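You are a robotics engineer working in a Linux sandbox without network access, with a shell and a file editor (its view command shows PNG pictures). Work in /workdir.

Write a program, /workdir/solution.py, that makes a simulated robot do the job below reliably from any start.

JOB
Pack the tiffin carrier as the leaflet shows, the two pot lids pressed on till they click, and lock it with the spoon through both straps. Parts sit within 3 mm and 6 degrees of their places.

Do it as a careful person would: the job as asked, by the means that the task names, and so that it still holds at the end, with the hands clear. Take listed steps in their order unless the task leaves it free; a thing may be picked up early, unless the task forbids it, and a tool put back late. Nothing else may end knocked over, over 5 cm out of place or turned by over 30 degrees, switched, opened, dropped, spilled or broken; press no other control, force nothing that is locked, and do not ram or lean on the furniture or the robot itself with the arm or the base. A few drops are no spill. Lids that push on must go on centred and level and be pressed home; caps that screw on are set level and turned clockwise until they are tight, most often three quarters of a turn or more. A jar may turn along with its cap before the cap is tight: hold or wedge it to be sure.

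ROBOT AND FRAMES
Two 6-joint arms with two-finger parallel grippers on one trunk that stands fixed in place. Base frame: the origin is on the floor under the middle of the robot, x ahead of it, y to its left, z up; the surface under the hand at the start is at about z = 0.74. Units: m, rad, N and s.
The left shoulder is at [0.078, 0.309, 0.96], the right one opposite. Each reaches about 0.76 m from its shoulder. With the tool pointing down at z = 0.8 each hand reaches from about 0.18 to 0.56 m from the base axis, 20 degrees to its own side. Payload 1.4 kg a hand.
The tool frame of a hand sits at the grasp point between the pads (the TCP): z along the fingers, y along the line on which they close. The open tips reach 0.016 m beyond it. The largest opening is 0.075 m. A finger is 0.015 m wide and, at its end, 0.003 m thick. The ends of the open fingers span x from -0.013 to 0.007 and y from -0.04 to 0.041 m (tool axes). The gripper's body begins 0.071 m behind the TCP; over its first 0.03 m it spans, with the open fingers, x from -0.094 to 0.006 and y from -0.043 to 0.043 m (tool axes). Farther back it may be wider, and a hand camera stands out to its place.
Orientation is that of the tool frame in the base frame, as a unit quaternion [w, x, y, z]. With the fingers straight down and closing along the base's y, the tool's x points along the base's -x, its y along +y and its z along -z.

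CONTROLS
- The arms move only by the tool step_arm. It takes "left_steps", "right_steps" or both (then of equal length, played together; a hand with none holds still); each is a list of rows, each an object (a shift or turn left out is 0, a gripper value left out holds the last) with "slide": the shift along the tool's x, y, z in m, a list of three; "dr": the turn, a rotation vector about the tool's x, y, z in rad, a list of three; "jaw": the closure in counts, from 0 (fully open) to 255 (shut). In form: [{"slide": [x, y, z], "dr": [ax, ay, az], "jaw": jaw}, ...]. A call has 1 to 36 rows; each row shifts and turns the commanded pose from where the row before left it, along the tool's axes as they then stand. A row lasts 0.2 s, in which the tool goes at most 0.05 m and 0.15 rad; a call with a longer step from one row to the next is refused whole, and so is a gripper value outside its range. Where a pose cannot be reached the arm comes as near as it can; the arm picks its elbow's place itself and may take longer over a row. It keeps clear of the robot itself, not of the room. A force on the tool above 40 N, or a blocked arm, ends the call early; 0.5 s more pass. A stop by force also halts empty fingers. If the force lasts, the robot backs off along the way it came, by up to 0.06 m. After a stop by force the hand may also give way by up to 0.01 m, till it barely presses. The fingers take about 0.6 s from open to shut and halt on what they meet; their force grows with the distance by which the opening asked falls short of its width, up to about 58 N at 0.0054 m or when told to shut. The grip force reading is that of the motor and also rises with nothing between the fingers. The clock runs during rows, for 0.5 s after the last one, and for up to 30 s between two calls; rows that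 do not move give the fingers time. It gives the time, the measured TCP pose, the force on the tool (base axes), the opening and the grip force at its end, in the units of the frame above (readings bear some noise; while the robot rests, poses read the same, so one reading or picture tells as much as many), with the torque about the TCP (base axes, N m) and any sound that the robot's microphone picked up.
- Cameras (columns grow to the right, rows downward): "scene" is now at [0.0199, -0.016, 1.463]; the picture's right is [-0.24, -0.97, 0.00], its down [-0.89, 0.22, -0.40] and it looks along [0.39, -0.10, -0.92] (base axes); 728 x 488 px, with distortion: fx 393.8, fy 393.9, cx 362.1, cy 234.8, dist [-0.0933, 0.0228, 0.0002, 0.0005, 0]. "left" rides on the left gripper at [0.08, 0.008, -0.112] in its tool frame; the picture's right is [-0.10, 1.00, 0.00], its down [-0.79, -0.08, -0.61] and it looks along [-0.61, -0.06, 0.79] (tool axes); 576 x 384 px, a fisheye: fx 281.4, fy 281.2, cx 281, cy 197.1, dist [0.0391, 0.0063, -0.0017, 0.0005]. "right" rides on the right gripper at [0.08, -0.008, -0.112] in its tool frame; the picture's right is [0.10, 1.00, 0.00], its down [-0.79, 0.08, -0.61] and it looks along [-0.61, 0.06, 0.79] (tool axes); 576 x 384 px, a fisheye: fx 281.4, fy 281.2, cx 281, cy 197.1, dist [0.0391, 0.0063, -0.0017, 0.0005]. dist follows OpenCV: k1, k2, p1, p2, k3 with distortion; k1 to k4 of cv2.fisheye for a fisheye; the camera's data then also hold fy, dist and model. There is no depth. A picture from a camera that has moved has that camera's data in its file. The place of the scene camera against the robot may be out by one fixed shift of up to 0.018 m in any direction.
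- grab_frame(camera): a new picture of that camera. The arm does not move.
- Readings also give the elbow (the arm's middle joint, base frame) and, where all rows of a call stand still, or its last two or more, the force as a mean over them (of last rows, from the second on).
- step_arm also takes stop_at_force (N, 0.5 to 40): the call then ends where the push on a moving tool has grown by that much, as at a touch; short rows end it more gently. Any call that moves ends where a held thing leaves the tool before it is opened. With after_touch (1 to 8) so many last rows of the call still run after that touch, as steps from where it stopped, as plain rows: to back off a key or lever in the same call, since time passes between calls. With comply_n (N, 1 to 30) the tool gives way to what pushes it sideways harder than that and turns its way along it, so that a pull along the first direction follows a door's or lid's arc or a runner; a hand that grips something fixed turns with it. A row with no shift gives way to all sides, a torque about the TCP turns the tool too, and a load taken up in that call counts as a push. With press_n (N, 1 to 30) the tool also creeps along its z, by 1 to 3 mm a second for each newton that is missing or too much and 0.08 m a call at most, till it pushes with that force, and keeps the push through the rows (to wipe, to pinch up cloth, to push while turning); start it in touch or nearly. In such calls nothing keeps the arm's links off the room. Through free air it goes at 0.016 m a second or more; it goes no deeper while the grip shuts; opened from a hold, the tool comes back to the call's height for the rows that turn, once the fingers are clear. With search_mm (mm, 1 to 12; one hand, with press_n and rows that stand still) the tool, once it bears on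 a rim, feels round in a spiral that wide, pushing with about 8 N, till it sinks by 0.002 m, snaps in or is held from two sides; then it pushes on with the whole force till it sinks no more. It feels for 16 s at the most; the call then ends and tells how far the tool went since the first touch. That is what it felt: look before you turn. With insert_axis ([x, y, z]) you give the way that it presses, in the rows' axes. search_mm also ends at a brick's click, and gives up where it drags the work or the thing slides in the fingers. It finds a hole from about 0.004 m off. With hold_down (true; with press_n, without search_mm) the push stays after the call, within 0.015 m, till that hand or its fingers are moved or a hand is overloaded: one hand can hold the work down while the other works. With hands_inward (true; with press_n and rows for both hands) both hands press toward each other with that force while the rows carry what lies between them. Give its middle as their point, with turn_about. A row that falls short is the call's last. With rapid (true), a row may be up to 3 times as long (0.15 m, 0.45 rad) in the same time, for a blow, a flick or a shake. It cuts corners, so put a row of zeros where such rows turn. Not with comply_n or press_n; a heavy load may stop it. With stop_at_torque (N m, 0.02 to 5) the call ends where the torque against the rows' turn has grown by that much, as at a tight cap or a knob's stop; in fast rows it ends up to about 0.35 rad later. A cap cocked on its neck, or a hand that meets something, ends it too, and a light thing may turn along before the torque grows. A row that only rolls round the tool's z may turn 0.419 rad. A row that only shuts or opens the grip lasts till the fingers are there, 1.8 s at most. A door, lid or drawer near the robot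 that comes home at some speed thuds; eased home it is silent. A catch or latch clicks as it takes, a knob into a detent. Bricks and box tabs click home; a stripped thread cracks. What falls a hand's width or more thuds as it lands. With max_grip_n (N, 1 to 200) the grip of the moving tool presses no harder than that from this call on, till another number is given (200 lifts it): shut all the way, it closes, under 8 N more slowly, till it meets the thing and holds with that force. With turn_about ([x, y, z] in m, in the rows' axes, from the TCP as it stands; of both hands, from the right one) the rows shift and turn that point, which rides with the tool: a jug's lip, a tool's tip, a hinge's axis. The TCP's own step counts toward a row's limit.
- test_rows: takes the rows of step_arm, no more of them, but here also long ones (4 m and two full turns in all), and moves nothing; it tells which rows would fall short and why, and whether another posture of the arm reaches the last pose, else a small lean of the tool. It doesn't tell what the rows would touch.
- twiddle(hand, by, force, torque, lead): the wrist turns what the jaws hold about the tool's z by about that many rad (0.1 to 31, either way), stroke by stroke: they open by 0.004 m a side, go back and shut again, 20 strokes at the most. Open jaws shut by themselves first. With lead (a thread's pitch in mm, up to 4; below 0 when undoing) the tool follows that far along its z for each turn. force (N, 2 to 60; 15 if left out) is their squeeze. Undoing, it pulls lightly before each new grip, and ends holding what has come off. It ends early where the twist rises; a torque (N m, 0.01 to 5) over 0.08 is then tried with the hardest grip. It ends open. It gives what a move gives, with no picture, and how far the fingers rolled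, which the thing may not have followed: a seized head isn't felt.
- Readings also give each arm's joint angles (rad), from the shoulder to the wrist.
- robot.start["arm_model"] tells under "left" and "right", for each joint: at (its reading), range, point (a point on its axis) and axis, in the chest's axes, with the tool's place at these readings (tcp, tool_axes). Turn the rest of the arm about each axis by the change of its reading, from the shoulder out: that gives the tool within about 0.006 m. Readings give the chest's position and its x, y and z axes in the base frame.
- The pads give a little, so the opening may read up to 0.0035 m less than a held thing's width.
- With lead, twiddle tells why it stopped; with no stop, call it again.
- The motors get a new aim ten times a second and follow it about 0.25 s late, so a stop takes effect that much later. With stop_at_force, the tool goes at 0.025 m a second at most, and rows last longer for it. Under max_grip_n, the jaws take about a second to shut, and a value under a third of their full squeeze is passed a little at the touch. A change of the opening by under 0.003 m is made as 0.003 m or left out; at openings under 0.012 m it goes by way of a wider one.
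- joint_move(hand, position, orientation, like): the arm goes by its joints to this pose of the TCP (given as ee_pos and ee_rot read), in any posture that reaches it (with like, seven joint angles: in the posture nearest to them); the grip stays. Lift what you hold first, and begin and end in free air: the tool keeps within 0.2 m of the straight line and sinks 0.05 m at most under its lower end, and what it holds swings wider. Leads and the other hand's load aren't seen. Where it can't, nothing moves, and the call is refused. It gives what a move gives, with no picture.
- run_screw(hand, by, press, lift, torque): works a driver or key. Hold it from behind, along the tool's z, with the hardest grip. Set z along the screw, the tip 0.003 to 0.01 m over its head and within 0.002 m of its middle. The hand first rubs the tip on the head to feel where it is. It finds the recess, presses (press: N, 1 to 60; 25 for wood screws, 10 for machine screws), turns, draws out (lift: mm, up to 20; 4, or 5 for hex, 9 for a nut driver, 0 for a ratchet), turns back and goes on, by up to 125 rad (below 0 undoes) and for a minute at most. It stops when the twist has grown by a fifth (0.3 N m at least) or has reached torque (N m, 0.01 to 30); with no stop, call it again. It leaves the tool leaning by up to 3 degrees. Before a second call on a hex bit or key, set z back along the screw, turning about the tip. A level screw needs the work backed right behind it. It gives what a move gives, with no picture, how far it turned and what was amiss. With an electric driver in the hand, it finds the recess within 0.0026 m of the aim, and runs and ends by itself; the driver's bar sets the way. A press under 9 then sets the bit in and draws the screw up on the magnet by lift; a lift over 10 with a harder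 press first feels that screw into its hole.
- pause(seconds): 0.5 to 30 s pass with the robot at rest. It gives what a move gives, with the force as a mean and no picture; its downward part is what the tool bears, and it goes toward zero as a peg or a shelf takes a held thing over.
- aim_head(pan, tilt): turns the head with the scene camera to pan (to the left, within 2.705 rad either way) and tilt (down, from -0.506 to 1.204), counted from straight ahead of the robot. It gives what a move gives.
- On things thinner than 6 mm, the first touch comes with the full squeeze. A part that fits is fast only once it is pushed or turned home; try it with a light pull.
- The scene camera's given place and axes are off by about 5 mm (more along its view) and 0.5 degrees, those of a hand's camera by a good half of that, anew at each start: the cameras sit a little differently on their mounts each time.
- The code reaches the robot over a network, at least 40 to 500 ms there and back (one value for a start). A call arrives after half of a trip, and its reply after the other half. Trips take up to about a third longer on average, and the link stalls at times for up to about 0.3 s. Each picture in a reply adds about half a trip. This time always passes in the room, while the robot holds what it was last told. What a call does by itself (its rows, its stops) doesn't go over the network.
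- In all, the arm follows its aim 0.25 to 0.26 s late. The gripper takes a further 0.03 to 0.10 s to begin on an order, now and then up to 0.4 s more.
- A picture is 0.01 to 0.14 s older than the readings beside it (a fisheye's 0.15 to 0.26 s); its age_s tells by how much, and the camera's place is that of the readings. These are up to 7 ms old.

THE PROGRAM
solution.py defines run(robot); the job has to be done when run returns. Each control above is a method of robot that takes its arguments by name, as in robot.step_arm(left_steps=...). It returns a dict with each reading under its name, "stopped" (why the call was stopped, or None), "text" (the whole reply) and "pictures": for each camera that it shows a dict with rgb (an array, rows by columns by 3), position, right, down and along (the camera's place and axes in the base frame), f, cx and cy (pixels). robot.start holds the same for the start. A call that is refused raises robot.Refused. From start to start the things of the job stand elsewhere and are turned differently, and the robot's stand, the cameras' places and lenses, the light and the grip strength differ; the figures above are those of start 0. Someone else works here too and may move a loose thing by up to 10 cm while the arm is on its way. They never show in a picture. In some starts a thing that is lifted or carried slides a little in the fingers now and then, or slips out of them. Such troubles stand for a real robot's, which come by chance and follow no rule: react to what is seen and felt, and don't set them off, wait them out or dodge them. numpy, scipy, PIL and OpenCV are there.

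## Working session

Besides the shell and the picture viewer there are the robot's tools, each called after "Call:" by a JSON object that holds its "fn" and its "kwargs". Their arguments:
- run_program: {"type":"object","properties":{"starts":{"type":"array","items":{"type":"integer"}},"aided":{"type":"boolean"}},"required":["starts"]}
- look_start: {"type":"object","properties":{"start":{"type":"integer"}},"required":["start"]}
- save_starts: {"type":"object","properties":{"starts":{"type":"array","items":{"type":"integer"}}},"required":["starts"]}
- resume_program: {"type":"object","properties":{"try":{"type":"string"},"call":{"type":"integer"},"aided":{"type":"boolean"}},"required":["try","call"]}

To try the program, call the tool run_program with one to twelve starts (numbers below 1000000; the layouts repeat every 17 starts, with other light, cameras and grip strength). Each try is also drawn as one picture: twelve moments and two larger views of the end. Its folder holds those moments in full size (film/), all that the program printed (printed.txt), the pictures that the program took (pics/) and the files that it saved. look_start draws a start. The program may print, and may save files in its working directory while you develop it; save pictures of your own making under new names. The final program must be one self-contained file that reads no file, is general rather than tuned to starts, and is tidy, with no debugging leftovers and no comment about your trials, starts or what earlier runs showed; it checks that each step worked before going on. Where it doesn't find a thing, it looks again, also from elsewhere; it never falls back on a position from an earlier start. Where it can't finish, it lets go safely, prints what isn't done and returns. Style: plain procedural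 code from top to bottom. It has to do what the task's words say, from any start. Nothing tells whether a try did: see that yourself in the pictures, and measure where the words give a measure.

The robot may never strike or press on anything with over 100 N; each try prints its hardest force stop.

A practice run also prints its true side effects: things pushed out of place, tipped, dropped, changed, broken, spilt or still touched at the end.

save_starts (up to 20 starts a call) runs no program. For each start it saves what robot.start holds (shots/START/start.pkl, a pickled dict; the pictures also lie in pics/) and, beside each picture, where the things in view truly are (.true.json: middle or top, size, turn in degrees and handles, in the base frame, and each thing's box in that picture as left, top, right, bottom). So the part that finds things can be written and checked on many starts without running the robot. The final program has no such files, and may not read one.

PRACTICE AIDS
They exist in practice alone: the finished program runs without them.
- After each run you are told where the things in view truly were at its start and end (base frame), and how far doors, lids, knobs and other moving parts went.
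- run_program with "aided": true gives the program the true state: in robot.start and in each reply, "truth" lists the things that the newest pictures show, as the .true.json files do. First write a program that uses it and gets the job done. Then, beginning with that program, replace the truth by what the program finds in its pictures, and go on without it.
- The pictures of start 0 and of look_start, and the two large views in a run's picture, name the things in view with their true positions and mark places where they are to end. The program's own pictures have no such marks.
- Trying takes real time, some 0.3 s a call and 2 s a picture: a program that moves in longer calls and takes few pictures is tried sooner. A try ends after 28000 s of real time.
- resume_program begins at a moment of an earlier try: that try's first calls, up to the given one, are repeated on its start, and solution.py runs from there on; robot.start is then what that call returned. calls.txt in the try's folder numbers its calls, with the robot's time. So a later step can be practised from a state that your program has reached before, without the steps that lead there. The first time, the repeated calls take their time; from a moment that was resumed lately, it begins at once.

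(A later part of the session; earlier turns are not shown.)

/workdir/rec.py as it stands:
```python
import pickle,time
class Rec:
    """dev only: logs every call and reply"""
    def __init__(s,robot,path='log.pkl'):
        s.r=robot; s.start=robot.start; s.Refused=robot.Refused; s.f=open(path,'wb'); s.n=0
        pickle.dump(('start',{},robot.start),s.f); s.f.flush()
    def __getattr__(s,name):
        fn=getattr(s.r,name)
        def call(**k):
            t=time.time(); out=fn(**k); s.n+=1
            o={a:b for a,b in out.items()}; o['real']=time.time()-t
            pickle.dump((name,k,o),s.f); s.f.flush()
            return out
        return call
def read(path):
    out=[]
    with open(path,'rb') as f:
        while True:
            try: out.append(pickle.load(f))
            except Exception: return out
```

```bash
cd /workdir; cat src/p6_find.py; cat devrun.py; cat tools/tr.sh tools/ed.py tools/ov.py tools/z2.py
```

```text
# ---------------------------------------------------------------- finding the parts

PLAN_X, PLAN_Y = np.arange(0.14, 0.8, 0.002), np.arange(-0.78, 0.62, 0.002)
KINDS = [TIERS, INNER_LIDS] + [(name,) for name in SHAPES if name not in TIERS + INNER_LIDS]


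def plan_view(xs, ys, z):
    return np.stack(np.meshgrid(xs, ys, [z], indexing='ij'), -1)[:, :, 0]


def pixels(picture, points):
    """Where points of the room lie in a picture, and which of them it shows."""
    X = apply(inverse(camera_located(picture)[0]), points)
    uv = project(picture, X).reshape(-1, points.shape[-2], 2)
    return uv, (sample(picture['clear'], uv) > 0) & (X[..., 2] > 0)


def add_hues(picture):
    """Notes for each pixel the logarithms of red and green over blue, less the table's, and if it shows the table."""
    logs = np.log(picture['image'] + 2)
    logs[..., :2] -= logs[..., 2:]
    uv, shown = pixels(picture, block_points(range(200, 600, 10), range(-500, 500, 10), (1000 * TABLE,)))
    tones = sample(logs, uv)[shown]
    logs -= np.median(tones[tones[:, 0] <= np.median(tones[:, 0])], 0)
    picture['hues'] = logs[..., :2].copy()
    picture['table'] = (np.abs(logs - (0.02, 0.01, -0.2)) < (0.15, 0.09, 0.65)).all(-1).astype(np.uint8)


def merit(picture, name, fit):
    """How well a fit bears out that the part stands there on the table: outline, colour and surroundings."""
    if not fit['found']:
        return 0
    shape, T = SHAPES[name], camera_located(picture)[0] @ fit['pose']
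    uv, shown = pixels(picture, apply(T, shape['patch']))
    shown &= sample(picture['image'], uv).max(-1) < 245
    hue = np.array(shape.get('hue', STEEL_HUE))
    off = np.median(sample(picture['hues'], uv)[shown], 0) - hue if shown.mean() > 0.5 else 0.2 * hue
    uv, shown = pixels(picture, apply(T, ring_points(shape['radius'] + 14, (-shape.get('raised', 0),))))
    bare = sample(picture['table'], uv)[shown].sum() / (shown.sum() + 1)
    return fit['found'] / (len(fit['edges']) + 4) - 1.5 * (off @ off) / (hue @ hue) - 1.5 * max(0, 0.45 - bare)


def rough_places(picture, name, count):
    """Where on the table the level outline of a part best fits a picture that is laid flat."""
    shape = SHAPES[name]
    edges = shape['edges'][(shape['edges'][:, 16] > 0) & (shape['edges'][:, 8] == 1)]
    edges = edges[edges[:, 2] == np.median(edges[:, 2])]
    ground = shape.get('raised', 0) * MM + TABLE
    uv, shown = pixels(picture, plan_view(PLAN_X, PLAN_Y, ground + edges[0, 2]))
    flat = cv2.GaussianBlur(sample(picture['image'], uv) @ edges[0, 12:15].astype(np.float32), (0, 0), 0.8)
    slope = np.stack(np.gradient(flat), -1)
    slope *= shown[..., None]
    slope /= np.linalg.norm(slope, axis=-1, keepdims=True) + 4
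    half = int(shape['radius']) // 2 + 2
    slope = cv2.copyMakeBorder(slope, half, half, half, half, cv2.BORDER_CONSTANT)
    yaws = np.arange(0, shape['period'], 3 * DEG) if shape['girth'] < shape['radius'] / 2 else [0]
    best, best_yaw = np.full(flat.shape, -np.inf), np.zeros(flat.shape)
    for yaw in yaws:
        turned, stencil = moved(edges, turn('z', yaw)), np.zeros((2 * half + 1, 2 * half + 1, 2), np.float32)
        np.add.at(stencil, tuple((turned[:, :2] / 0.002 + half).round().astype(int).T), -turned[:, 9:11])
        score = cv2.matchTemplate(slope, stencil, cv2.TM_CCORR) / len(edges)
        best, best_yaw = np.maximum(best, score), np.where(score > best, yaw, best_yaw)
    places = []
    while len(places) < count and best.max() > 0.15:
        i, j = np.unravel_index(np.argmax(best), best.shape)
        places.append(shift(PLAN_X[i], PLAN_Y[j], ground) @ turn('z', best_yaw[i, j]))
        best[max(0, i - 10):i + 11, max(0, j - 10):j + 11] = 0
    return places


def sighting(picture, name, place, in_view):
    """The fit of a part from a rough place, with the best of all its headings."""
    shape, sigma = SHAPES[name], standing(name, 3, 2)
    sigma[2] += 0.3 * np.sqrt(np.diag(belief['P'])[AT['scene']][2]) * (picture['camera'] == 'scene')
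    fit = refit(picture, name, place, sigma, in_view)
    if 'period' in shape and fit['found']:
        headings = fit['place'] @ turn('z', np.arange(0, 2 * np.pi, DEG))
        fit = max((refit(picture, name, guess, sigma, in_view) for guess in likeliest(picture, name, headings, shape['edges'], 3)),
                  key=lambda other: other['found'])
    return fit


def overlap(name, T, other, place):
    """Whether two parts would stand on each other."""
    spines = [apply(pose, block_points(np.linspace(-1, 1, 9) * (SHAPES[part]['radius'] - SHAPES[part]['girth']), [0], [0]))
              for part, pose in ((name, T), (other, place))]
    return cdist(spines[0][:, :2], spines[1][:, :2]).min() < 0.75 * (SHAPES[name]['girth'] + SHAPES[other]['girth']) * MM


def search(picture, verdict, names):
    """Looks all over the table for the named parts, and enters each where it fits better than it did."""
    in_view = blockers(picture['camera'])
    in_view = ({name: back for name, back in in_view[0].items() if name not in names}, in_view[1])
    taken = {name: pose_of(name) for name in in_view[0] if things[name]['carrier'] == 'table'}
    offers = [(merit(picture, name, verdict[name]) + 0.08, name, pose_of(name), None) for name in names if name in verdict]
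    offers += [(0, name, pose_of(name), None) for name in names if name in things and name not in verdict]
    for kind in KINDS:
        sought = [name for name in kind if name in names]
        for place in rough_places(picture, kind[0], len(kind) + 4) if sought else ():
            if not any(overlap(kind[0], place, *other) for other in taken.items()):
                fit = sighting(picture, kind[0], place, in_view)
                if fit['found'] and len(fit['edges']) > 0.7 * facing(SHAPES[kind[0]]['edges'], fit['pose']).sum():
                    offers += [(merit(picture, name, fit), name, fit['place'], fit) for name in sought]
    note_offers(offers)
    for worth, name, place, fit in sorted(offers, key=lambda offer: -offer[0]):
        if name in taken or (fit and worth < SHAPES[name].get('sure', 0.55)) or any(overlap(name, place, *other) for other in taken.items()):
            continue
        taken[name] = place
        if fit:
            enter(picture, name, place)
    for name in set(names) - set(taken):
        things.pop(name, None)


def enter(picture, name, place):
    """Takes a part into the filter at the place where a picture shows it."""
    T = upright(inverse(pose_of('table')) @ place)
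    T[2, 3] = SHAPES[name].get('raised', 0) * MM
    set_thing(name, 'table', T, standing(name, 15, 4 if 'period' in SHAPES[name] else 0.01))
    fit = match(picture, SHAPES[name]['edges'], located(name), blockers(picture['camera']))
    if convincing(fit):
        absorb(fit)


# ---------------------------------------------------------------- whatever else stands on the table

MAP_X, MAP_Y, MAP_Z = np.arange(0.21, 0.95, 0.01), np.arange(-0.9, 0.8, 0.01), TABLE + np.arange(0, 0.3, 0.01)


def carve(picture, solid):
    """Clears the cells of the room through which a picture shows the table or a known part."""
    eye, sight = camera_located(picture)[0], 0.7 if picture['camera'] in SIDE else 1.5
    free = cv2.morphologyEx(picture['table'], cv2.MORPH_CLOSE, np.ones((2, 2))) * np.float32(sight)
    for name in things:
        top = apply(pose_of(name), np.vstack([SHAPES[name]['points'], SHAPES[name]['edges'][:, :3]]))
        X = apply(inverse(eye), np.vstack([top, top * (1, 1, 0) + TABLE * UP]))
        if X[:, 2].min() > 0.03:
            hull, far = cv2.convexHull(project(picture, X).round().astype(np.int32)), np.linalg.norm(X, axis=1).max()
            patch = cv2.fillConvexPoly(np.zeros_like(free), hull, min(sight, far + 0.03))
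            free = np.maximum(free, cv2.dilate(patch, np.ones((9, 9))))
    free = cv2.erode(free * picture['clear'], cv2.getStructuringElement(cv2.MORPH_ELLIPSE, (9, 9)))
    for level, z in zip(solid, MAP_Z):
        cells = plan_view(MAP_X, MAP_Y, z)
        uv, shown = pixels(picture, cells)
        level &= ~(shown & (np.linalg.norm(cells - eye[:3, 3], axis=-1) < sample(free, uv)))


def map_room(solid):
    """Keeps the surface of what is left standing on the table, and the wall at the table's right end."""
    room['wall'] = MAP_Y[np.argmax((~solid[0]).sum(0) > 8)]
    solid[:3] = np.maximum.accumulate(solid[2::-1])[::-1]
    solid = np.minimum.accumulate(solid)
    k, i, j = np.nonzero(solid & ~binary_erosion(solid, border_value=1) & (MAP_Y > room['wall'] + 0.03))
    kept = (k < 5) | ((k + i + j) % 2 == 0)
    rest = apply(pose_of('spoon'), block_points(np.linspace(-58, 48, 12), (-11, 11), (0,)))
    room['clutter'] = balls(np.vstack([np.c_[MAP_X[i], MAP_Y[j], MAP_Z[k]][kept], rest]), 0.004)


# ---------------------------------------------------------------- looking around

VIEWS = [(hand, x, y * SIDE[hand], yaw * SIDE[hand]) for hand in ('right', 'left')
         for x, y, yaw in ((0.28, 0.44, -0.25), (0.3, 0.33, 0.35), (0.42, 0.22, 0), (0.3, 0.1, -0.7))]


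def inspect(robot, camera, thorough=False):
    """Takes a picture and searches it for the parts that are missing or no longer where they were."""
    picture = picture_of(robot, camera)
    if camera in SIDE:
        study_fingers(picture)
    verdict = study(picture)
    add_hues(picture)
    doubted = [name for name in verdict if things[name]['carrier'] == 'table' and (thorough or not verdict[name]['good'])]
    search(picture, verdict, missing() + doubted)
    return picture


def missing():
    return [name for name in SHAPES if name not in things]


def view_from(robot, view, thorough=False):
    hand, x, y, yaw = view
    park(robot, OTHER[hand])
    go(robot, hand, readings_for(hand, shift(x, y, 1.05) @ pointing(yaw, 0.08)), 0.075)
    return inspect(robot, hand, thorough)


def find_missing(robot):
    """Looks from the head and then from one viewpoint after another, till every part has been seen."""
    for aside in (0, 0.05):
        for hand in SIDE:
            if missing():
                park(robot, hand)
        if missing():
            inspect(robot, 'scene')
        for hand, x, y, yaw in VIEWS:
            if missing():
                view_from(robot, (hand, x + aside, y, yaw - 6 * aside * SIDE[hand]))
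    if missing():
        raise Trouble('not found: ' + ', '.join(missing()))


def survey(robot):
    """Finds the parts and maps all else, with the hands above anything that may stand on the table."""
    room.update(ground=0.98, wall=-0.63, clutter=np.zeros((0, 4)))
    for hand in SIDE:
        slide(robot, hand, [shift(z=max(0.01, 1.06 - pose_of(hand)[2, 3])) @ pose_of(hand)], 0.15)
    for hand in SIDE:
        park(robot, hand)
    robot.aim_head(pan=-0.05, tilt=1.1)
    room['head'] = inspect(robot, 'scene')['position']
    solid = np.ones((len(MAP_Z), len(MAP_X), len(MAP_Y)), bool)
    for view in VIEWS:
        carve(view_from(robot, view, thorough=True), solid)
    park(robot, 'left')
    find_missing(robot)
    carve(inspect(robot, 'scene'), solid)
    map_room(solid)
    room['ground'] = TABLE + 0.04


def note_offers(offers):
    pass
"""dev only: logging, overlays, truth initialisation, checkpoints"""
import sys,os,time,pickle,glob,json,traceback
sys.path.insert(0,'/workdir'); sys.path.insert(0,'/workdir/tools')
os.environ['OMP_NUM_THREADS']='1'; os.environ['OPENBLAS_NUM_THREADS']='1'
import numpy as np, cv2
cv2.setNumThreads(1)
import core as C
from core import *
from dev import draw,label,layout,truth_list,NAMES
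from rec import Rec
np.set_printoptions(precision=1,suppress=True,linewidth=200)
U=np.r_[[1e3]*3,[1/DEG]*3]
N={'pic':0}
def fm(v,d=1): return '['+' '.join(f'{x:.{d}f}' for x in v)+']'
def hook(robot,overlay=True,first=0):
    R=Rec(robot); R.n=first; st=C.study; sd=C.send
    os.makedirs('ov',exist_ok=True); SF=open('states.pkl','wb')
    def study(p,*a,**k):
        before=pickle.dumps((dict(belief,P=belief['P'].astype(np.float32)),arms,things))
        v=st(p,*a,**k); N['pic']+=1
        pickle.dump((R.n,p['camera'],before,{n:(f['pose'],f['good'],f['share'],things[n]['carrier']) for n,f in v.items()}),SF); SF.flush()
        print(f"   p[{R.n}] {p['camera']}",' '.join(f"{a[:3]}{a[-1]}{'' if f['good'] else '!'}:{f['share']:.2f}/{f['surprise']:.0f}" for a,f in v.items() if not f['good'] or f['surprise']>8 or things[a]['carrier']!='table' or a=='frame'),flush=True)
        if overlay: cv2.imwrite(f"ov/{R.n:04d}{p['camera'][0]}.jpg",label(draw(p,v,1.5),f"{p['camera']} call {R.n}"),[cv2.IMWRITE_JPEG_QUALITY,85])
        return v
    def send(robot,hand,rows,**k):
        r=sd(robot,hand,rows,**k); a=arms[hand]
        txt=r['text']; snd=[l for l in txt.split('\n') if 'sound' in l.lower() or 'hear' in l.lower() or 'short' in l.lower() or 'click' in l.lower()]
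        print(f"   m[{R.n}] t={r['t']:.0f} {hand[0]} rows {len(rows)} miss {fm((a['q']-a.get('wanted',a['q']))*1e3,0)} bias {fm(a['bias']*1e3,0)} w {a['width']*1e3:.1f} F {fm(r[hand+'_force'])}",*snd,flush=True)
        return r
    def note(tag,name,at):
        print(f"  {tag}[{R.n}] {name} @{at['reference'][:5]} {at['pose'][0,3]*1e3:.0f},{at['pose'][2,3]*1e3:.0f}: {fm(miss_at(name,at)*U)} +-{fm(uncertainty(name,at['reference'])[:5]*U[:5])}",flush=True)
    def checkpoint(robot,name): save(R,name.replace(' ','_'))
    en=C.enter
    def enter(p,name,place):
        if name in things: print(f"  REENTER[{R.n}] {name} {p['camera']} moved {fm((place[:2,3]-pose_of(name)[:2,3])*1e3,0)} turned {wrap(heading(place)-heading(pose_of(name)),SHAPES[name].get('period',1e-9))/DEG:.0f}",flush=True)
        en(p,name,place)
    C.enter=enter; C.study=study; C.send=send; C.note=note; C.checkpoint=checkpoint
    return R
def which_layout(robot):
    p=np.array(robot.start['right_ee_pos']+robot.start['left_ee_pos'])
    return int(np.argmin([np.abs(p-np.array(o['right_ee_pos']+o['left_ee_pos'])).sum() for o in (pickle.load(open(f'/workdir/shots/{s}/start.pkl','rb')) for s in range(17))]))
def save(R,name):
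    pickle.dump((belief,arms,things,dict(room)),open(f'ck_{R.n}.pkl','wb')); print(f' == checkpoint {name} at call {R.n}')
def load(path):
    for d,s in zip((belief,arms,things,room),pickle.load(open(path,'rb'))): d.clear(); d.update(s)
    room.setdefault('head',np.array([0.02,-0.016,1.463]))
def six(T): return to_six(T)*U
def truth_init(lay):
    items=layout(lay)
    for n,T in truth_list(items).items(): set_thing(n,'table',T,spread(1,0.2,0.1,1 if 'period' in SHAPES[n] else 0.01))
    F=pose_of('frame')
    if np.sin(heading(F)+0.5)>0: set_turned('frame',turn('z',np.pi))
    cl=[]
    for t in items:
        if NAMES.get(t['name'],t['name']) in SHAPES or t['name'] in ('inner lid','tiffin leaflet','spoon rest') or 'centre' not in t or t['centre'][1]>0.8: continue
        s=np.array(t['size'])/2
        P=np.column_stack(grid(*[np.linspace(-a,a,int(2*a/0.02)+2) for a in s])); cl.append(apply(shift(*t['centre'])@turn('z',t['yaw']*DEG),P))
    far=max(0.63,max(pose_of(n)[0,3]+0.07 for n in things if -0.42<pose_of(n)[1,3]<0.0))
    cl.append(block_points((far*1e3,),np.arange(-430,0,20),np.arange(740,1010,20)))
    room['clutter']=balls(np.vstack(cl),0.005)
def first_survey(robot,start):
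    for h,s in SIDE.items():
        p=prepare(start['pictures'][h],h); study_fingers(p); C.study(p)
    for h,s in SIDE.items():
        for y,yaw in ((0.12,-0.7),(0.33,0.3)):
            go(robot,h,readings_for(h,shift(0.3,y*s,1.03)@pointing(yaw*s,0.25))); p=picture_of(robot,h); study_fingers(p); C.study(p)
        park(robot,h)
#!/bin/sh
# tr.sh run from to [m]: trace between calls
f=$(ls -d /workdir/runs/$1*)/trace.txt
awk -v a=$2 -v b=$3 -v m=$4 '{ if (match($0,/\[[0-9]+\]/)) n=substr($0,RSTART+1,RLENGTH-2)+0; if (n>=a && n<=b && (m=="m" || $1 !~ /^m\[/ || $0 ~ /heard/)) print }' $f | sed 's/bias \[[^]]*\] //; s/ +-\[.*//; s/ rows / /' | cut -c1-150
def sub(f,a,b):
    f='/workdir/src/'+f; s=open(f).read(); assert s.count(a)==1,(f,s.count(a),a); open(f,'w').write(s.replace(a,b))
def between(f,a,z,b):
    """replaces from a up to (not including) z"""
    f='/workdir/src/'+f; s=open(f).read(); assert s.count(a)==1,(f,s.count(a),a); i=s.index(a); j=s.index(z,i+1) if z else len(s); open(f,'w').write(s[:i]+b+s[j:])
from dev import *
# ov.py run[_start] calls... : sheet of overlays
run=glob.glob(f'/workdir/runs/{sys.argv[1]}*')[0]; ims=[]; sc=1.0
for a in sys.argv[2:]:
    if a.startswith('x'): sc=float(a[1:]); continue
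    for f in sorted(glob.glob(f'{run}/ov/{int(a):04d}*.jpg')): ims.append(cv2.resize(cv2.imread(f),None,fx=sc,fy=sc,interpolation=cv2.INTER_AREA))
sheet(ims)
from dev import *
# z2.py run x0,y0,x1,y1 calls... : crops (in the upright picture), bare and with fits
run=sys.argv[1]; box=list(map(int,sys.argv[2].split(','))); calls=[int(a) for a in sys.argv[3:] if a[0] not in 'xbo']; sc=([float(a[1:]) for a in sys.argv[3:] if a[0]=='x']+[3])[0]; ims=[]
for n,cam,pic,before,res in states(run):
    if n in calls:
        restore(before); p=prepare(pic,cam); v=study(p)
        for vv in ([{}] if 'b' in sys.argv or 'o' in sys.argv else [])+([] if 'o' in sys.argv else [v]):
            q=dict(p); q.pop('clear'); im=draw(q,vv,sc)[int(box[1]*sc):int(box[3]*sc),int(box[0]*sc):int(box[2]*sc)]
            ims.append(label(im.copy(),n))
sheet(ims)
```

```bash
cd /workdir; for s in 52 54 56 58 61 64; do echo "#### $s"; grep -E "^=====|^Mishap|Trouble" runs/023_start$s/trace.txt | cut -c1-110 | tail -22; done; cat tools/dev.py | head -60
```

```text
#### 52
===== curry tier left 0.2 lean 16 [ 9.1 54.5 50.7] table [440.  40.]
===== curry tier right 0.1 lean 16 [-13.9  53.5  50.7] rice tier [ 412.  -165.8]
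===== inner lid 2 right 0.4 lean 16 [-2.5  0.  20.7] curry tier [ 411.9 -165.6]
===== chapati tier right 0.2 lean 16 [13.9 53.5 50.7] curry tier [ 412.2 -164.9]
===== inner lid 3 right 0.6 lean 16 [ 2.5  0.  20.7] table [370. -40.]
===== inner lid 3 right 0.3 lean 16 [-2.5  0.  20.7] chapati tier [ 412.2 -163.8]
===== empty tier left 0.1 lean 8 [-1.3 55.2 50.9] table [440.   0.]
===== empty tier right 0.1 lean 16 [-13.9  53.5  50.7] chapati tier [ 412.3 -163.8]
===== red pot left 0.7 lean 24 [-3.7  0.  30.2] table [350.   0.]
===== red pot right 0.7 lean 8 [ 1.3  0.  30.9] empty tier [ 425.2 -185.4]
===== green pot left 0.3 lean 0 [ 0.  0. 31.] table [350.  40.]
===== green pot right 0.9 lean 0 [ 0.  0. 31.] empty tier [ 397.9 -143.2]
Mishap with the red lid: no hand can take the red lid to its place.
Mishap with the red lid: no hand can take the red lid to its place.
Mishap with the red lid: no hand can take the red lid to its place.
Mishap with the red lid: no hand can take the red lid to its place.
Mishap with the red lid: no hand can take the red lid to its place.
Mishap with the red lid: no hand can take the red lid to its place.
Mishap with the red lid: no hand can take the red lid to its place.
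Mishap with the red lid: no hand can take the red lid to its place.
    raise Trouble(f'no hand can take the {name} to its place')
core.Trouble: no hand can take the red lid to its place
#### 54
===== inner lid 1 right 0.0 lean 0 [ 0.  0. 21.] table [ 480. -240.]
Mishap with the inner lid 1: the inner lid 1 is not where it was.
===== frame left 0.5 lean 24 [ 60.5   3.7 193.2] table [358.5 -98.7]
===== rice tier left 0.3 lean 16 [ 9.1 54.5 50.7] table [220. 100.]
===== rice tier right 0.3 lean 16 [24.7 49.4 50.7] frame [ 359.6 -102.5]
===== inner lid 1 right 0.6 lean 8 [ 1.3  0.  20.9] rice tier [ 360.7 -101.9]
===== curry tier left 0.2 lean 8 [-1.3 55.2 50.9] table [220. 100.]
===== curry tier right 0.3 lean 16 [24.7 49.4 50.7] rice tier [ 361.  -102.4]
===== inner lid 2 right 0.4 lean 16 [-2.5  0.  20.7] curry tier [ 360.3 -103.1]
===== chapati tier right 0.3 lean 16 [24.7 49.4 50.7] curry tier [ 360.6 -102.5]
===== inner lid 3 right 2.7 lean 40 [-5.8  0.  18.9] chapati tier [ 359.9 -102.7]
===== empty tier left 0.1 lean 8 [-1.3 55.2 50.9] table [260. 150.]
===== empty tier right 0.3 lean 16 [24.7 49.4 50.7] chapati tier [ 360.1 -102.4]
===== red pot left 1.2 lean 24 [-3.7  0.  30.2] table [240.  40.]
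Mishap with the red pot: the red pot is not where it was.
    raise Trouble(f'the {name} is not where it was')
core.Trouble: the red pot is not where it was
    raise Trouble(f'the {hand} hand was stopped: {reply["stopped"] or "out of reach"}')
core.Trouble: the left hand was stopped: stopped in row 8 (left hand): the force on the tool passed its limit 
#### 56
===== curry tier left 0.3 lean 16 [-9.1 54.5 50.7] table [490. -60.]
===== curry tier right 0.2 lean 16 [-13.9  53.5  50.7] rice tier [ 428.5 -279.6]
===== inner lid 2 right 0.5 lean 8 [ 1.3  0.  20.9] curry tier [ 428.9 -279.6]
===== chapati tier right 0.3 lean 16 [13.9 53.5 50.7] curry tier [ 429.4 -279.9]
===== inner lid 3 right 0.4 lean 16 [-2.5  0.  20.7] chapati tier [ 428.5 -279.7]
===== empty tier left 0.1 lean 8 [ 1.3 55.2 50.9] table [340.  70.]
===== empty tier right 0.1 lean 16 [ 9.1 54.5 50.7] chapati tier [ 428.8 -279.3]
===== red pot left 3.5 lean 40 [-5.8  0.  28.9] table [340.  20.]
===== red pot right 0.8 lean 8 [ 1.3  0.  30.9] empty tier [ 434.6 -303.3]
===== green pot left 0.3 lean 16 [-2.5  0.  30.7] table [330.  60.]
===== green pot right 0.9 lean 0 [ 0.  0. 31.] empty tier [ 421.2 -253.9]
===== red lid right 1.0 lean 8 [ 1.3  0.  18.9] red pot [ 435.5 -303.2]
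===== green lid right 1.1 lean 0 [ 0.  0. 19.] green pot [ 421.4 -252.8]
===== top lid right 0.1 lean 16 [-2.5  0.  27.2] empty tier [ 428.3 -278. ]
===== handle right 0.9 lean 14 [-1.3  1.9 47.7] frame [ 427.7 -279.9]
===== spoon right 2.3 lean 9 [72.8 -0.6 10.9] frame [ 414.  -282.8]
Mishap with the spoon: the spoon does not go in.
===== spoon right 1.1 lean 8 [72.8 -0.  10.9] frame [ 415.  -282.7]
Mishap with the spoon: the spoon does not go in.
===== spoon right 1.1 lean 8 [72.8 -0.  10.9] frame [ 415.8 -282.4]
Mishap with the spoon: the spoon does not go in.
===== spoon right 1.1 lean 8 [72.8 -0.  10.9] frame [ 416.6 -282.1]
#### 58
===== curry tier left 0.3 lean 8 [31.4 45.4 50.9] table [450.  10.]
Mishap with the curry tier: the curry tier is not where it was.
===== curry tier left 0.6 lean 16 [20.2 51.4 50.7] table [450.  10.]
===== curry tier right 0.1 lean 16 [-13.9  53.5  50.7] rice tier [ 376.4 -134. ]
===== inner lid 2 right 0.5 lean 16 [-2.5  0.  20.7] curry tier [ 376.3 -133.6]
===== chapati tier right 0.1 lean 16 [-13.9  53.5  50.7] curry tier [ 376.2 -133.1]
===== inner lid 3 right 3.1 lean 40 [-5.8  0.  18.9] chapati tier [ 375.4 -133.6]
===== empty tier left 0.1 lean 8 [ 1.3 55.2 50.9] table [290.  20.]
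===== empty tier right 0.1 lean 16 [ 9.1 54.5 50.7] chapati tier [ 375.5 -134. ]
===== red pot left 0.3 lean 16 [-2.5  0.  30.7] table [290.  40.]
===== red pot right 0.8 lean 8 [ 1.3  0.  30.9] empty tier [ 391.1 -152.4]
===== green pot left 0.3 lean 8 [-1.3  0.  30.9] table [290.  40.]
===== green pot right 0.9 lean 0 [ 0.  0. 31.] empty tier [ 358.6 -114.2]
===== red lid right 1.2 lean 8 [ 1.3  0.  18.9] red pot [ 391.2 -153. ]
===== green lid right 1.1 lean 8 [ 1.3  0.  18.9] green pot [ 360.1 -114.4]
===== top lid right 0.1 lean 16 [-2.5  0.  27.2] empty tier [ 375.1 -133.3]
===== handle right 0.9 lean 14 [-1.3  1.9 47.7] frame [ 375.8 -135.9]
Mishap with the handle: the handle does not go in.
    raise Trouble(f'the {name} does not go in')
core.Trouble: the handle does not go in
    raise Trouble(f'no free way for the {hand} hand')
core.Trouble: no free way for the right hand
#### 61
===== empty tier left 0.2 lean 0 [11.5 54.  51. ] table [240. 150.]
===== empty tier right 0.2 lean 16 [24.7 49.4 50.7] chapati tier [329.6 -58.2]
===== red pot left 0.3 lean 0 [ 0.  0. 31.] table [290.  90.]
===== red pot right 0.9 lean 8 [ 1.3  0.  30.9] empty tier [349.9 -73.7]
===== green pot left 0.8 lean 24 [-3.7  0.  30.2] table [250.  70.]
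===== green pot right 1.0 lean 0 [ 0.  0. 31.] empty tier [309.8 -43.5]
===== red lid right 1.7 lean 16 [ 2.5  0.  18.7] red pot [350.2 -72. ]
===== green lid right 2.7 lean 24 [ 3.7  0.  18.2] table [380.  50.]
===== green lid right 1.0 lean 0 [ 0.  0. 19.] green pot [310.2 -43.2]
===== top lid right 0.1 lean 16 [-2.5  0.  27.2] empty tier [329.3 -57.9]
===== handle right 1.4 lean 27 [-3.7  1.7 47. ] frame [328.5 -57.9]
===== spoon right 2.0 lean 16 [74.  -0.6 10.6] frame [320.7 -69. ]
Mishap with the spoon: the right hand was stopped: stopped in row 3 (right hand): the held thing left the tool
Mishap with the spoon: no hand can take the spoon to its place.
Mishap with the spoon: no hand can take the spoon to its place.
Mishap with the spoon: no hand can take the spoon to its place.
Mishap with the spoon: no hand can take the spoon to its place.
Mishap with the spoon: no hand can take the spoon to its place.
Mishap with the spoon: no hand can take the spoon to its place.
Mishap with the spoon: no hand can take the spoon to its place.
    raise Trouble(f'no hand can take the {name} to its place')
core.Trouble: no hand can take the spoon to its place
#### 64
===== inner lid 2 right 0.5 lean 16 [-2.5  0.  20.7] curry tier [ 422.8 -142.2]
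Mishap with the inner lid 2: the inner lid 2 is not where it was.
===== inner lid 2 right 0.5 lean 16 [-2.5  0.  20.7] curry tier [ 423.1 -142.1]
===== chapati tier right 0.1 lean 16 [-13.9  53.5  50.7] curry tier [ 422.6 -142.1]
===== inner lid 3 right 0.4 lean 16 [-2.5  0.  20.7] chapati tier [ 421.5 -142.3]
Mishap with the inner lid 3: the inner lid 3 is not where it was.
===== inner lid 3 right 0.3 lean 16 [-2.5  0.  20.7] chapati tier [ 421.6 -142.2]
===== empty tier right 0.6 lean 24 [-15.1  53.2  50.2] chapati tier [ 421.8 -142.1]
===== red pot left 1.6 lean 32 [-4.8  0.  29.6] table [260. -70.]
===== red pot right 1.0 lean 0 [ 0.  0. 31.] empty tier [ 436.1 -161.7]
===== green pot left 0.3 lean 8 [-1.3  0.  30.9] table [270. -30.]
===== green pot right 0.9 lean 0 [ 0.  0. 31.] empty tier [ 406.  -121.2]
===== red lid right 1.1 lean 8 [ 1.3  0.  18.9] red pot [ 436.8 -161.2]
===== green lid right 1.1 lean 0 [ 0.  0. 19.] green pot [ 406.  -120.9]
===== top lid right 0.1 lean 16 [-2.5  0.  27.2] empty tier [ 421.9 -140.9]
===== handle right 0.4 lean 20 [-2.5  1.8 47.5] frame [ 421.2 -142.1]
===== spoon right 2.4 lean 8 [71.5 -1.3 10.9] frame [ 410.2 -150.7]
Mishap with the spoon: the right hand was stopped: stopped in row 12 (right hand): the force on the tool passe
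    raise Trouble(f'the {hand} hand was stopped: {reply["stopped"] or "out of reach"}')
core.Trouble: the right hand was stopped: stopped in row 12 (right hand): the force on the tool passed its lim
    raise Trouble(f'the {hand} hand was stopped: {reply["stopped"] or "out of reach"}')
core.Trouble: the right hand was stopped: stopped in row 8 (right hand): the force on the tool passed its limi
import sys,json,pickle,time,glob
sys.path.insert(0,'/workdir')
import numpy as np, cv2
import core as C
from core import *
from rec import read
np.set_printoptions(precision=2,suppress=True,linewidth=170)
NAMES={'tiffin frame':'frame','green chutney pot':'green pot','red pickle pot':'red pot','carrying handle':'handle','locking spoon':'spoon','green pot lid':'green lid','red pot lid':'red lid'}
def truth_list(items):
    out={};n=0
    for t in items:
        name=NAMES.get(t['name'],t['name'])
        if name=='inner lid': n+=1; name=f'inner lid {n}'
        if name in SHAPES and 'centre' in t:
            out[name]=shift(t['centre'][0],t['centre'][1],t['foot_top_z'][0]-TABLE)@turn('z',t['yaw']*DEG)
    return out
def layout(start):
    items=[]
    for s in range(start%17,51,17):
        for f in sorted(glob.glob(f'/workdir/shots/{s}/pics/*.true.json'),reverse=True):
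            for t in json.load(open(f))['things']:
                if not any(u['name']==t['name'] and np.hypot(u['centre'][0]-t['centre'][0],u['centre'][1]-t['centre'][1])<0.02 for u in items): items.append(t)
    return items
def set_arms(o):
    for h in SIDE:
        q=np.delete(o[h+'_joint angles'],2)
        T=shift(*o[h+'_ee_pos']); w,x,y,z=o[h+'_ee_rot']; T[:3,:3]=Rotation.from_quat([x,y,z,w]).as_matrix()
        if h in arms and 'q' in arms[h] and belief: loosen_play(h,q-arms[h]['q'])
        arms.setdefault(h,dict(load=np.zeros(3),load_at=np.zeros(3)))
        arms[h].update(q=q,width=o[h+'_gripper_width'])
def draw(pic,verdict,scale=2,allthings=False):
    im=cv2.resize((255*(pic['rgb'][:,:,::-1]/255.)**0.7).astype(np.uint8),None,fx=scale,fy=scale,interpolation=cv2.INTER_CUBIC)
    for name,f in verdict.items():
        uv=project(pic,apply(f['pose'],f['edges'][:,:3]))
        for p,h in zip(uv,f['hits']):
            col=((0,255,0) if h>0.5 else (0,0,255)) if f.get('good',True) else ((255,255,0) if h>0.5 else (255,0,255))
            cv2.circle(im,tuple(((p+0.5)*scale*16-8).round().astype(int)),16,col,-1,cv2.LINE_AA,4)
    if 'clear' in pic:
        m=cv2.resize(pic['clear'],None,fx=scale,fy=scale,interpolation=cv2.INTER_NEAREST); cs,_=cv2.findContours(m,cv2.RETR_LIST,cv2.CHAIN_APPROX_SIMPLE); cv2.drawContours(im,cs,-1,(0,160,255),1)
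    return im if pic['camera']=='scene' else im[::-1,::-1].copy()
def sheet(ims,W=1730,f='/workdir/view/a.png'):
    x=y=hh=0; pos=[]
    for im in ims:
        if x+im.shape[1]>W: x=0;y+=hh+2;hh=0
        pos.append((x,y)); x+=im.shape[1]; hh=max(hh,im.shape[0])
    S=np.zeros((y+hh,max(p[0]+im.shape[1] for p,im in zip(pos,ims)),3),np.uint8)
    for im,(x,y) in zip(ims,pos): S[y:y+im.shape[0],x:x+im.shape[1]]=im
    cv2.imwrite(f,S)
def label(im,s): cv2.putText(im,str(s),(5,16),0,0.55,(0,255,255),1); return im
def states(run):
    d=glob.glob(f'/workdir/runs/{run}*')[0]; L=read(d+'/log.pkl'); S=read(d+'/states.pkl'); first=S[0][0]-1 if L[0][2]['t']>0.5 else 0
    for n,cam,before,res in S:
        o=L[n-first][2] if L[n-first][0]=='grab_frame' else L[0][2]
        if cam in o.get('pictures',{}): yield n,cam,o['pictures'][cam],before,res
def restore(before):
    for d,s in zip((belief,arms,things),pickle.loads(before)): d.clear(); d.update(s)
    belief['P']=belief['P'].astype(float)
room.update(ground=TABLE,wall=-2,clutter=np.zeros((0,4)))
def survey_pictures(run):
    L=read(glob.glob(f'/workdir/runs/{run}*')[0]+'/log.pkl')
```

```bash
cd /workdir/tools; grep -n "checkpoint errand" ../runs/023_start56/trace.txt | tail -5; grep -E "^=====" -A3 ../runs/023_start56/trace.txt | tail -18 | cut -c1-140
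```

```text
918: == checkpoint errand at call 684
970: == checkpoint errand at call 724
1315: == checkpoint errand at call 1014
1624: == checkpoint errand at call 1267
1965: == checkpoint errand at call 1552
   m[726] t=1333 r rows 26 miss [-4 -11 23 -21 -2 -4] bias [-2 2 -7 5 -4 -3] w 40.9 F [-3.8 1.3 -0.7]
   p[727] right frae:0.94/2
   m[728] t=1336 r rows 8 miss [-2 -4 14 -6 0 -5] bias [-2 2 -6 4 -4 -2] w 40.9 F [-0.7 -0.1 1.1]
--
===== spoon right 1.1 lean 8 [72.8 -0.  10.9] frame [ 415.  -282.7]
   m[1016] t=1636 r rows 25 miss [-2 -3 4 -0 -4 -5] bias [1 3 -9 10 0 -2] w 40.9 F [0.6 -0.2 2.2]
   p[1017] right frae:0.96/1
   m[1018] t=1638 r rows 9 miss [-3 4 -3 6 -3 -0] bias [1 4 -10 9 2 0] w 40.9 F [-0.1 0.8 1.3]
--
===== spoon right 1.1 lean 8 [72.8 -0.  10.9] frame [ 415.8 -282.4]
   m[1269] t=1889 r rows 25 miss [-4 -9 13 -4 4 -2] bias [3 2 -8 8 2 2] w 40.9 F [-0.1 -0.9 1.7]
   p[1270] right frae:0.95/0
   m[1271] t=1892 r rows 9 miss [-0 4 -2 1 2 -0] bias [4 5 -10 8 1 3] w 40.9 F [0.8 -0.8 0.6]
--
===== spoon right 1.1 lean 8 [72.8 -0.  10.9] frame [ 416.6 -282.1]
   m[1554] t=2179 r rows 24 miss [-6 -1 6 -1 -0 -1] bias [1 7 -10 7 -2 -2] w 40.9 F [-0.2 -0.5 1.0]
   p[1555] right frae:0.96/1
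   m[1556] t=2182 r rows 8 miss [1 2 6 -7 1 -1] bias [3 6 -11 7 -2 -1] w 40.9 F [0.2 0.0 1.2]
```

```bash
cd /workdir/tools; cat s8.py; cat s7.py; cat z1.py
```

```text
from dev import *
run=sys.argv[1]; lo,hi=map(int,sys.argv[2:4])
for n,cam,pic,before,res in states(run):
    if lo<=n<=hi:
        restore(before); a=relative('spoon','frame')@shift(-0.0925,0,0.00475); p=prepare(pic,cam); v=study(p); b=relative('spoon','frame')@shift(-0.0925,0,0.00475)
        U=np.r_[[1e3]*3,[57.3]*3]
        print(n,cam[0],'tip',(to_six(a)*U).round(1),'->',(to_six(b)*U).round(1),' '.join(f"{k[:3]}{'' if f['good'] else '!'}{f['found']:.0f}/{len(f['edges'])}s{f['surprise']:.0f}" for k,f in v.items()),arms['right']['q'].round(2) if cam=='left' else '')
from dev import *
run,name=sys.argv[1:3]; lo,hi=map(int,sys.argv[3:5])
for n,cam,pic,before,res in states(run):
    if lo<=n<=hi and cam!='scene':
        restore(before); p=prepare(pic,cam); v=study(p)
        T=relative(name,cam); h=np.array(SHAPES[name]['hold'])*MM
        b=apply(T,np.array([[h[0],h[1],0.006]]))[0]*1e3
        print(n,'bowl top in tool',b.round(1),'up',T[:3,2].round(2),'+-',(uncertainty(name,cam)*np.r_[[1e3]*3,[57]*3]).round(1),'tcp',(pose_of(cam)[:3,3]*1e3).round(1),'w',round(arms[cam]['width']*1e3,1), things[name]['carrier'])
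from dev import *
# z1.py run name calls... : zoomed crops round a part, bare and with the fit
run,name=sys.argv[1:3]; calls=[int(a) for a in sys.argv[3:] if a[0] not in 'xb']; sc=([float(a[1:]) for a in sys.argv[3:] if a[0]=='x']+[3])[0]; ims=[]
for n,cam,pic,before,res in states(run):
    if n in calls:
        restore(before); p=prepare(pic,cam); v=study(p)
        T=inverse(camera_located(p)[0])@pose_of(name); uv=project(p,apply(T,SHAPES[name]['edges'][:,:3])); lo=np.maximum(uv.min(0)-14,0).astype(int); hi=(uv.max(0)+14).astype(int)
        for vv in ([{}] if 'b' in sys.argv else [])+[{k:f for k,f in v.items()}]:
            q=dict(p,camera='scene'); q.pop('clear'); im=draw(q,vv,sc)[int(lo[1]*sc):int(hi[1]*sc),int(lo[0]*sc):int(hi[0]*sc)]
            ims.append(label(im[::-1,::-1].copy() if cam!='scene' else im.copy(),f"{n} {v[name]['share']:.2f} {v[name]['found']:.0f}/{len(v[name]['edges'])}" if name in v else n))
sheet(ims)
```

```bash
cd /workdir/tools; ./tr.sh 023_start56 724 900 | grep -v "^   p\[" | cut -c1-110 | head -70; python s8.py 023_start56 745 790 | cut -c1-190
```

```text
  left[724] handle @frame 0,207: [1.3 -0.6 0.0 -0.5 -0.3 1.0]
 == checkpoint errand at call 724
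===== spoon right 2.3 lean 9 [72.8 -0.6 10.9] frame [ 414.  -282.8]
  in hand [ 1.3 -0.5  0.  -0.5  0.2  0.3] 0.0259
  aligned[770] spoon @frame 176,211: [-0.4 1.0 -0.4 -0.1 -0.3 0.2]
  step[774] spoon @frame 157,208: [0.8 -0.3 -2.3 -0.4 0.7 -0.2]
  aligned[792] spoon @frame 157,208: [0.2 0.6 -1.3 0.0 0.5 -0.1]
 == checkpoint spoon_hover at call 792
  step[793] spoon @frame 147,208: [7.4 -0.9 -4.5 -0.0 0.0 0.0]
  BLOCKED[793] spoon @frame 147,208: [7.4 -0.9 -4.5 -0.0 0.0 0.0]
  aligned[819] spoon @frame 157,208: [-0.1 1.8 0.4 0.6 0.4 -0.5]
 == checkpoint spoon_hover at call 819
  step[820] spoon @frame 147,210: [7.0 -0.3 -4.4 -0.2 -0.1 0.1]
  BLOCKED[820] spoon @frame 147,210: [7.0 -0.3 -4.4 -0.2 -0.1 0.1]
  aligned[834] spoon @frame 157,208: [-0.0 0.1 -1.6 -0.2 0.3 -0.2]
 == checkpoint spoon_hover at call 834
  step[838] spoon @frame 147,207: [6.7 0.5 -2.9 0.1 0.1 -0.3]
  step[839] spoon @frame 147,207: [6.7 -2.2 -3.6 -0.3 -2.2 -0.2]
  BLOCKED[839] spoon @frame 147,207: [6.7 -2.2 -3.6 -0.3 -2.2 -0.2]
  aligned[868] spoon @frame 157,208: [-0.3 1.5 0.8 0.1 -0.9 -0.4]
 == checkpoint spoon_hover at call 868
  step[869] spoon @frame 147,208: [7.3 -0.8 -1.8 -0.2 -1.1 0.1]
  BLOCKED[869] spoon @frame 147,208: [7.3 -0.8 -1.8 -0.2 -1.1 0.1]
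  aligned[882] spoon @frame 157,208: [-0.9 -0.9 0.7 -0.1 -0.1 -0.0]
 == checkpoint spoon_hover at call 882
  step[883] spoon @frame 147,208: [6.5 -0.7 -3.4 -0.1 -1.0 0.1]
  BLOCKED[883] spoon @frame 147,208: [6.5 -0.7 -3.4 -0.1 -1.0 0.1]
  aligned[893] spoon @frame 157,208: [0.7 -0.3 1.3 0.1 0.6 -0.1]
 == checkpoint spoon_hover at call 893
  step[894] spoon @frame 147,211: [6.9 -1.6 -3.8 -0.9 -1.5 -0.1]
  BLOCKED[894] spoon @frame 147,211: [6.9 -1.6 -3.8 -0.9 -1.5 -0.1]
748 r tip [-179.7  125.    16.9    0.8    0.3   48.5] -> [-179.1  125.4   19.     0.3    0.8   48.9] fra43/52s0 spo47/47s1 
751 r tip [-176.1  122.    79.8   -0.1    0.5   49.1] -> [-176.   122.9   79.1    0.2    0.6   49. ] fra59/75s2 spo45/45s0 
755 l tip [ 86.8  -0.5 215.7   0.2  -0.3  -0.1] -> [ 86.7  -0.8 210.6   0.1  -1.1  -0.2] top45/76s1 han54/90s1 fra43/75s0 spo64/77s4 [-0.13 -0.58  2.29  1.28  1.61 -0.38]
756 s tip [ 86.7  -0.8 210.6   0.1  -1.1  -0.2] -> [ 87.1   1.  209.9   0.5  -1.4  -0.6] top58/74s0 han67/96s0 spo48/50s3 fra70/119s1 
757 r tip [ 87.1   1.  209.9   0.5  -1.4  -0.6] -> [ 87.1   0.8 210.    0.5  -1.4  -0.6] spo47/50s2 fra!12/30s0 
759 l tip [ 84.2  -1.3 215.6   0.3   0.   -0.2] -> [ 83.7  -1.1 212.1   0.   -1.   -0.2] han50/89s0 top43/77s3 fra46/78s0 spo66/78s6 [-0.13 -0.59  2.29  1.27  1.6  -0.38]
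760 s tip [ 83.7  -1.1 212.1   0.   -1.   -0.2] -> [ 84.4   1.1 211.4   0.4  -1.1  -0.7] han66/96s0 top58/73s0 spo52/53s11 fra72/119s0 
761 r tip [ 84.4   1.1 211.4   0.4  -1.1  -0.7] -> [ 84.4   0.9 211.7   0.1  -1.   -0.6] spo48/52s3 fra!16/29s0 
764 l tip [ 83.3  -1.  214.6   0.1  -0.3   0.1] -> [ 82.6  -0.8 213.5  -0.1  -0.6   0.1] han55/89s1 top46/77s0 fra44/78s0 spo62/78s2 [-0.13 -0.6   2.29  1.27  1.59 -0.39]
765 s tip [ 82.6  -0.8 213.5  -0.1  -0.6   0.1] -> [ 83.1   0.5 213.1   0.   -0.7  -0.2] han66/96s0 top58/73s0 spo51/54s3 fra71/119s0 
766 r tip [ 83.1   0.5 213.1   0.   -0.7  -0.2] -> [ 83.1   0.4 213.2  -0.1  -0.6  -0.2] spo49/53s1 fra!13/27s0 
768 l tip [ 83.1  -0.1 215.5   0.3  -0.2   0.4] -> [ 82.7   0.1 215.    0.1  -0.3   0.4] han51/89s0 top49/77s1 fra!41/78s0 spo67/78s1 [-0.14 -0.61  2.29  1.27  1.6  -0.41]
769 s tip [ 82.7   0.1 215.    0.1  -0.3   0.4] -> [ 83.    0.7 214.8   0.   -0.3   0.2] han69/97s0 spo50/53s1 top58/74s0 fra70/119s0 
770 r tip [ 83.    0.7 214.8   0.   -0.3   0.2] -> [ 83.    0.6 214.9  -0.1  -0.3   0.2] spo48/53s0 fra!14/28s0 
772 l tip [ 65.8  -2.8 212.2  -0.3   0.6   0.4] -> [ 64.3  -2.2 213.1  -0.5   1.    0.3] han52/87s0 top48/78s0 fra49/78s1 spo65/78s2 [-0.09 -0.56  2.29  1.2   1.59 -0.35]
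773 s tip [ 64.3  -2.2 213.1  -0.5   1.    0.3] -> [ 65.4   0.1 212.   -0.3   0.7  -0.2] han64/96s0 top59/74s0 spo48/52s7 fra70/119s0 
774 r tip [ 65.4   0.1 212.   -0.3   0.7  -0.2] -> [ 65.4   0.  212.1  -0.4   0.7  -0.2] spo48/53s0 fra!12/26s0 
779 l tip [ 65.9   0.3 213.4   0.1   0.8  -0.4] -> [ 65.    1.1 213.9   0.    1.   -0.4] han54/87s0 top53/77s1 fra44/78s1 spo66/78s2 [-0.09 -0.57  2.29  1.21  1.61 -0.34]
780 s tip [ 65.    1.1 213.9   0.    1.   -0.4] -> [ 65.4   2.9 213.1   0.1   0.8  -0.9] han65/95s0 top58/75s0 spo45/50s4 fra72/119s0 
781 r tip [ 65.4   2.9 213.1   0.1   0.8  -0.9] -> [ 65.4   2.8 213.2  -0.    0.8  -0.9] spo48/53s1 fra!3/17s1 
786 l tip [ 64.8  -0.4 214.    0.4   0.9   0. ] -> [ 64.4  -0.2 213.7   0.1   0.8   0.1] han54/88s0 top49/77s1 fra45/78s0 spo67/78s1 [-0.08 -0.57  2.29  1.2   1.62 -0.34]
787 s tip [ 64.4  -0.2 213.7   0.1   0.8   0.1] -> [ 65.    0.9 213.2   0.2   0.7  -0.2] han62/96s0 top59/74s0 spo43/49s2 fra72/119s0 
788 r tip [ 65.    0.9 213.2   0.2   0.7  -0.2] -> [ 65.    0.8 213.3   0.1   0.7  -0.2] spo48/53s0 fra!5/21s0 
790 l tip [ 65.    0.  213.2   0.2   0.7   0.1] -> [ 64.6   0.3 212.8   0.    0.5   0.1] han53/88s0 top50/77s1 fra!42/78s0 spo65/78s1 [-0.07 -0.57  2.29  1.2   1.62 -0.34]
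```

```bash
cd /workdir/tools; ./tr.sh 023_start56 788 840 m | cut -c1-130; python ov.py 023_start56 790 791 792 x0.8
```

```text
   p[788] right spon:0.90/0 frae!:0.22/0
   m[789] t=1409 r 3 miss [2 0 0 0 1 3] w 25.9 F [0.1 0.1 0.5]
   p[790] left hane:0.52/0 topd:0.74/1 frae!:0.54/0 spon:0.83/1
   p[791] scene hane:0.57/0 topd:0.89/0 spon:0.90/1 frae:0.86/0
   p[792] right spon:0.86/1 frae!:0.21/0
  aligned[792] spoon @frame 157,208: [0.2 0.6 -1.3 0.0 0.5 -0.1]
 == checkpoint spoon_hover at call 792
   m[793] t=1411 r 4 miss [-3 -1 2 21 7 -0] w 25.9 F [-0.8 -1.5 1.1]
  step[793] spoon @frame 147,208: [7.4 -0.9 -4.5 -0.0 0.0 0.0]
  BLOCKED[793] spoon @frame 147,208: [7.4 -0.9 -4.5 -0.0 0.0 0.0]
   m[794] t=1413 r 6 miss [-1 -4 11 -4 2 -1] w 25.9 F [-0.1 0.6 -2.1]
   p[795] left hane:0.51/1 topd:0.84/1 frae!:0.45/0 spon:0.82/3
   p[796] scene hane:0.58/0 topd:0.86/0 spon:0.89/2 frae:0.88/0
   p[797] right spon:0.86/1 frae!:0.16/0
   m[798] t=1416 r 3 miss [-3 -1 0 -0 -0 -3] w 25.9 F [0.7 0.6 -0.3]
   m[799] t=1417 r 3 miss [0 -0 1 -0 0 2] w 25.9 F [0.8 0.1 0.2]
   p[800] left hane:0.44/0 topd:0.78/1 frae!:0.51/0 spon:0.85/0
   p[801] scene hane:0.59/0 topd:0.88/0 spon:0.88/0 frae:0.88/0
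   p[802] right spon:0.85/0 frae!:0.26/0
   m[803] t=1420 r 3 miss [-2 -1 -1 1 0 -3] w 25.9 F [0.6 1.3 0.2]
   m[804] t=1421 r 3 miss [-4 2 -0 1 1 -2] w 25.9 F [0.3 0.2 -1.1]
   p[805] left hane:0.51/0 topd:0.84/1 frae:0.56/0 spon:0.81/0
   p[806] scene hane:0.56/0 topd:0.87/0 spon:0.87/4 frae:0.88/0
   p[807] right spon:0.89/0 frae!:0.14/1
   m[808] t=1423 r 3 miss [5 2 1 -1 -1 5] w 25.9 F [-0.7 -0.4 0.1]
   m[809] t=1425 r 4 miss [4 -6 13 -5 6 6] w 25.9 F [-1.3 -1.5 -1.4]
   m[810] t=1426 r 3 miss [2 2 0 -3 -1 2] w 25.9 F [0.6 1.1 -0.2]
   m[811] t=1427 r 3 miss [0 0 0 -0 3 -2] w 25.9 F [0.0 -0.3 -0.1]
   p[812] left hane:0.55/0 topd:0.81/0 frae:0.56/0 spon:0.80/1
   p[813] scene hane:0.59/0 topd:0.86/0 spon:0.97/3 frae:0.88/0
   p[814] right spon:0.89/0 frae!:0.15/1
   m[815] t=1430 r 3 miss [5 -1 0 0 -3 0] w 25.9 F [0.7 -0.9 -0.3]
   m[816] t=1431 r 3 miss [5 2 -1 0 7 8] w 25.9 F [-0.6 -1.2 0.4]
   p[817] left hane:0.56/0 topd:0.79/0 frae:0.57/0 spon:0.82/2
   p[818] scene hane:0.57/0 topd:0.86/0 spon:0.88/3 frae:0.88/0
   p[819] right spon:0.87/0 frae!:0.34/2
  aligned[819] spoon @frame 157,208: [-0.1 1.8 0.4 0.6 0.4 -0.5]
 == checkpoint spoon_hover at call 819
   m[820] t=1434 r 3 miss [-0 1 1 20 8 -1] w 25.9 F [-1.4 0.2 0.7]
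  step[820] spoon @frame 147,210: [7.0 -0.3 -4.4 -0.2 -0.1 0.1]
  BLOCKED[820] spoon @frame 147,210: [7.0 -0.3 -4.4 -0.2 -0.1 0.1]
   m[821] t=1435 r 6 miss [2 -6 11 -2 3 1] w 25.9 F [0.2 0.6 -2.0]
   p[822] left hane:0.52/0 topd:0.72/1 frae:0.58/0 spon:0.81/4
   p[823] scene hane:0.56/0 topd:0.86/0 spon:0.88/2 frae:0.87/0
   p[824] right spon:0.87/1 frae!:0.25/0
   m[825] t=1438 r 3 miss [5 2 -0 -1 0 -3] w 25.9 F [-0.4 -0.7 -0.4]
   m[826] t=1439 r 3 miss [-0 -2 0 0 -3 -1] w 25.9 F [1.7 -0.1 0.9]
   m[827] t=1440 r 3 miss [-4 -0 -0 0 -4 -1] w 25.9 F [-0.2 -0.1 1.0]
   p[828] left hane:0.49/0 topd:0.80/1 frae:0.56/0 spon:0.83/0
   p[829] scene hane:0.56/0 topd:0.86/0 spon:0.84/1 frae:0.87/0
   p[830] right spon:0.88/0 frae!:0.36/2
   m[831] t=1443 r 3 miss [2 -0 1 -0 0 4] w 25.9 F [1.5 0.8 -0.5]
   p[832] left hane:0.51/0 topd:0.73/0 frae:0.56/0 spon:0.87/0
   p[833] scene hane:0.56/0 topd:0.86/0 spon:0.85/2 frae:0.88/0
   p[834] right spon:0.88/0 frae!:0.26/0
  aligned[834] spoon @frame 157,208: [-0.0 0.1 -1.6 -0.2 0.3 -0.2]
 == checkpoint spoon_hover at call 834
   m[835] t=1446 r 4 miss [1 -1 1 16 7 4] w 25.9 F [-0.8 -0.6 0.9]
   p[836] left hane:0.46/0 topd:0.76/1 frae!:0.53/0 spon:0.81/2
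   p[837] scene hane:0.60/0 topd:0.90/0 spon:0.88/6 frae:0.87/0
   p[838] right spon:0.87/0 frae!:0.22/2
  step[838] spoon @frame 147,207: [6.7 0.5 -2.9 0.1 0.1 -0.3]
   m[839] t=1448 r 5 miss [1 -3 8 28 9 8] w 25.9 F [-3.3 -0.1 -2.2]
  step[839] spoon @frame 147,207: [6.7 -2.2 -3.6 -0.3 -2.2 -0.2]
  BLOCKED[839] spoon @frame 147,207: [6.7 -2.2 -3.6 -0.3 -2.2 -0.2]
   m[840] t=1450 r 6 miss [7 -6 8 -3 3 5] w 25.9 F [0.6 1.8 -1.6]
```

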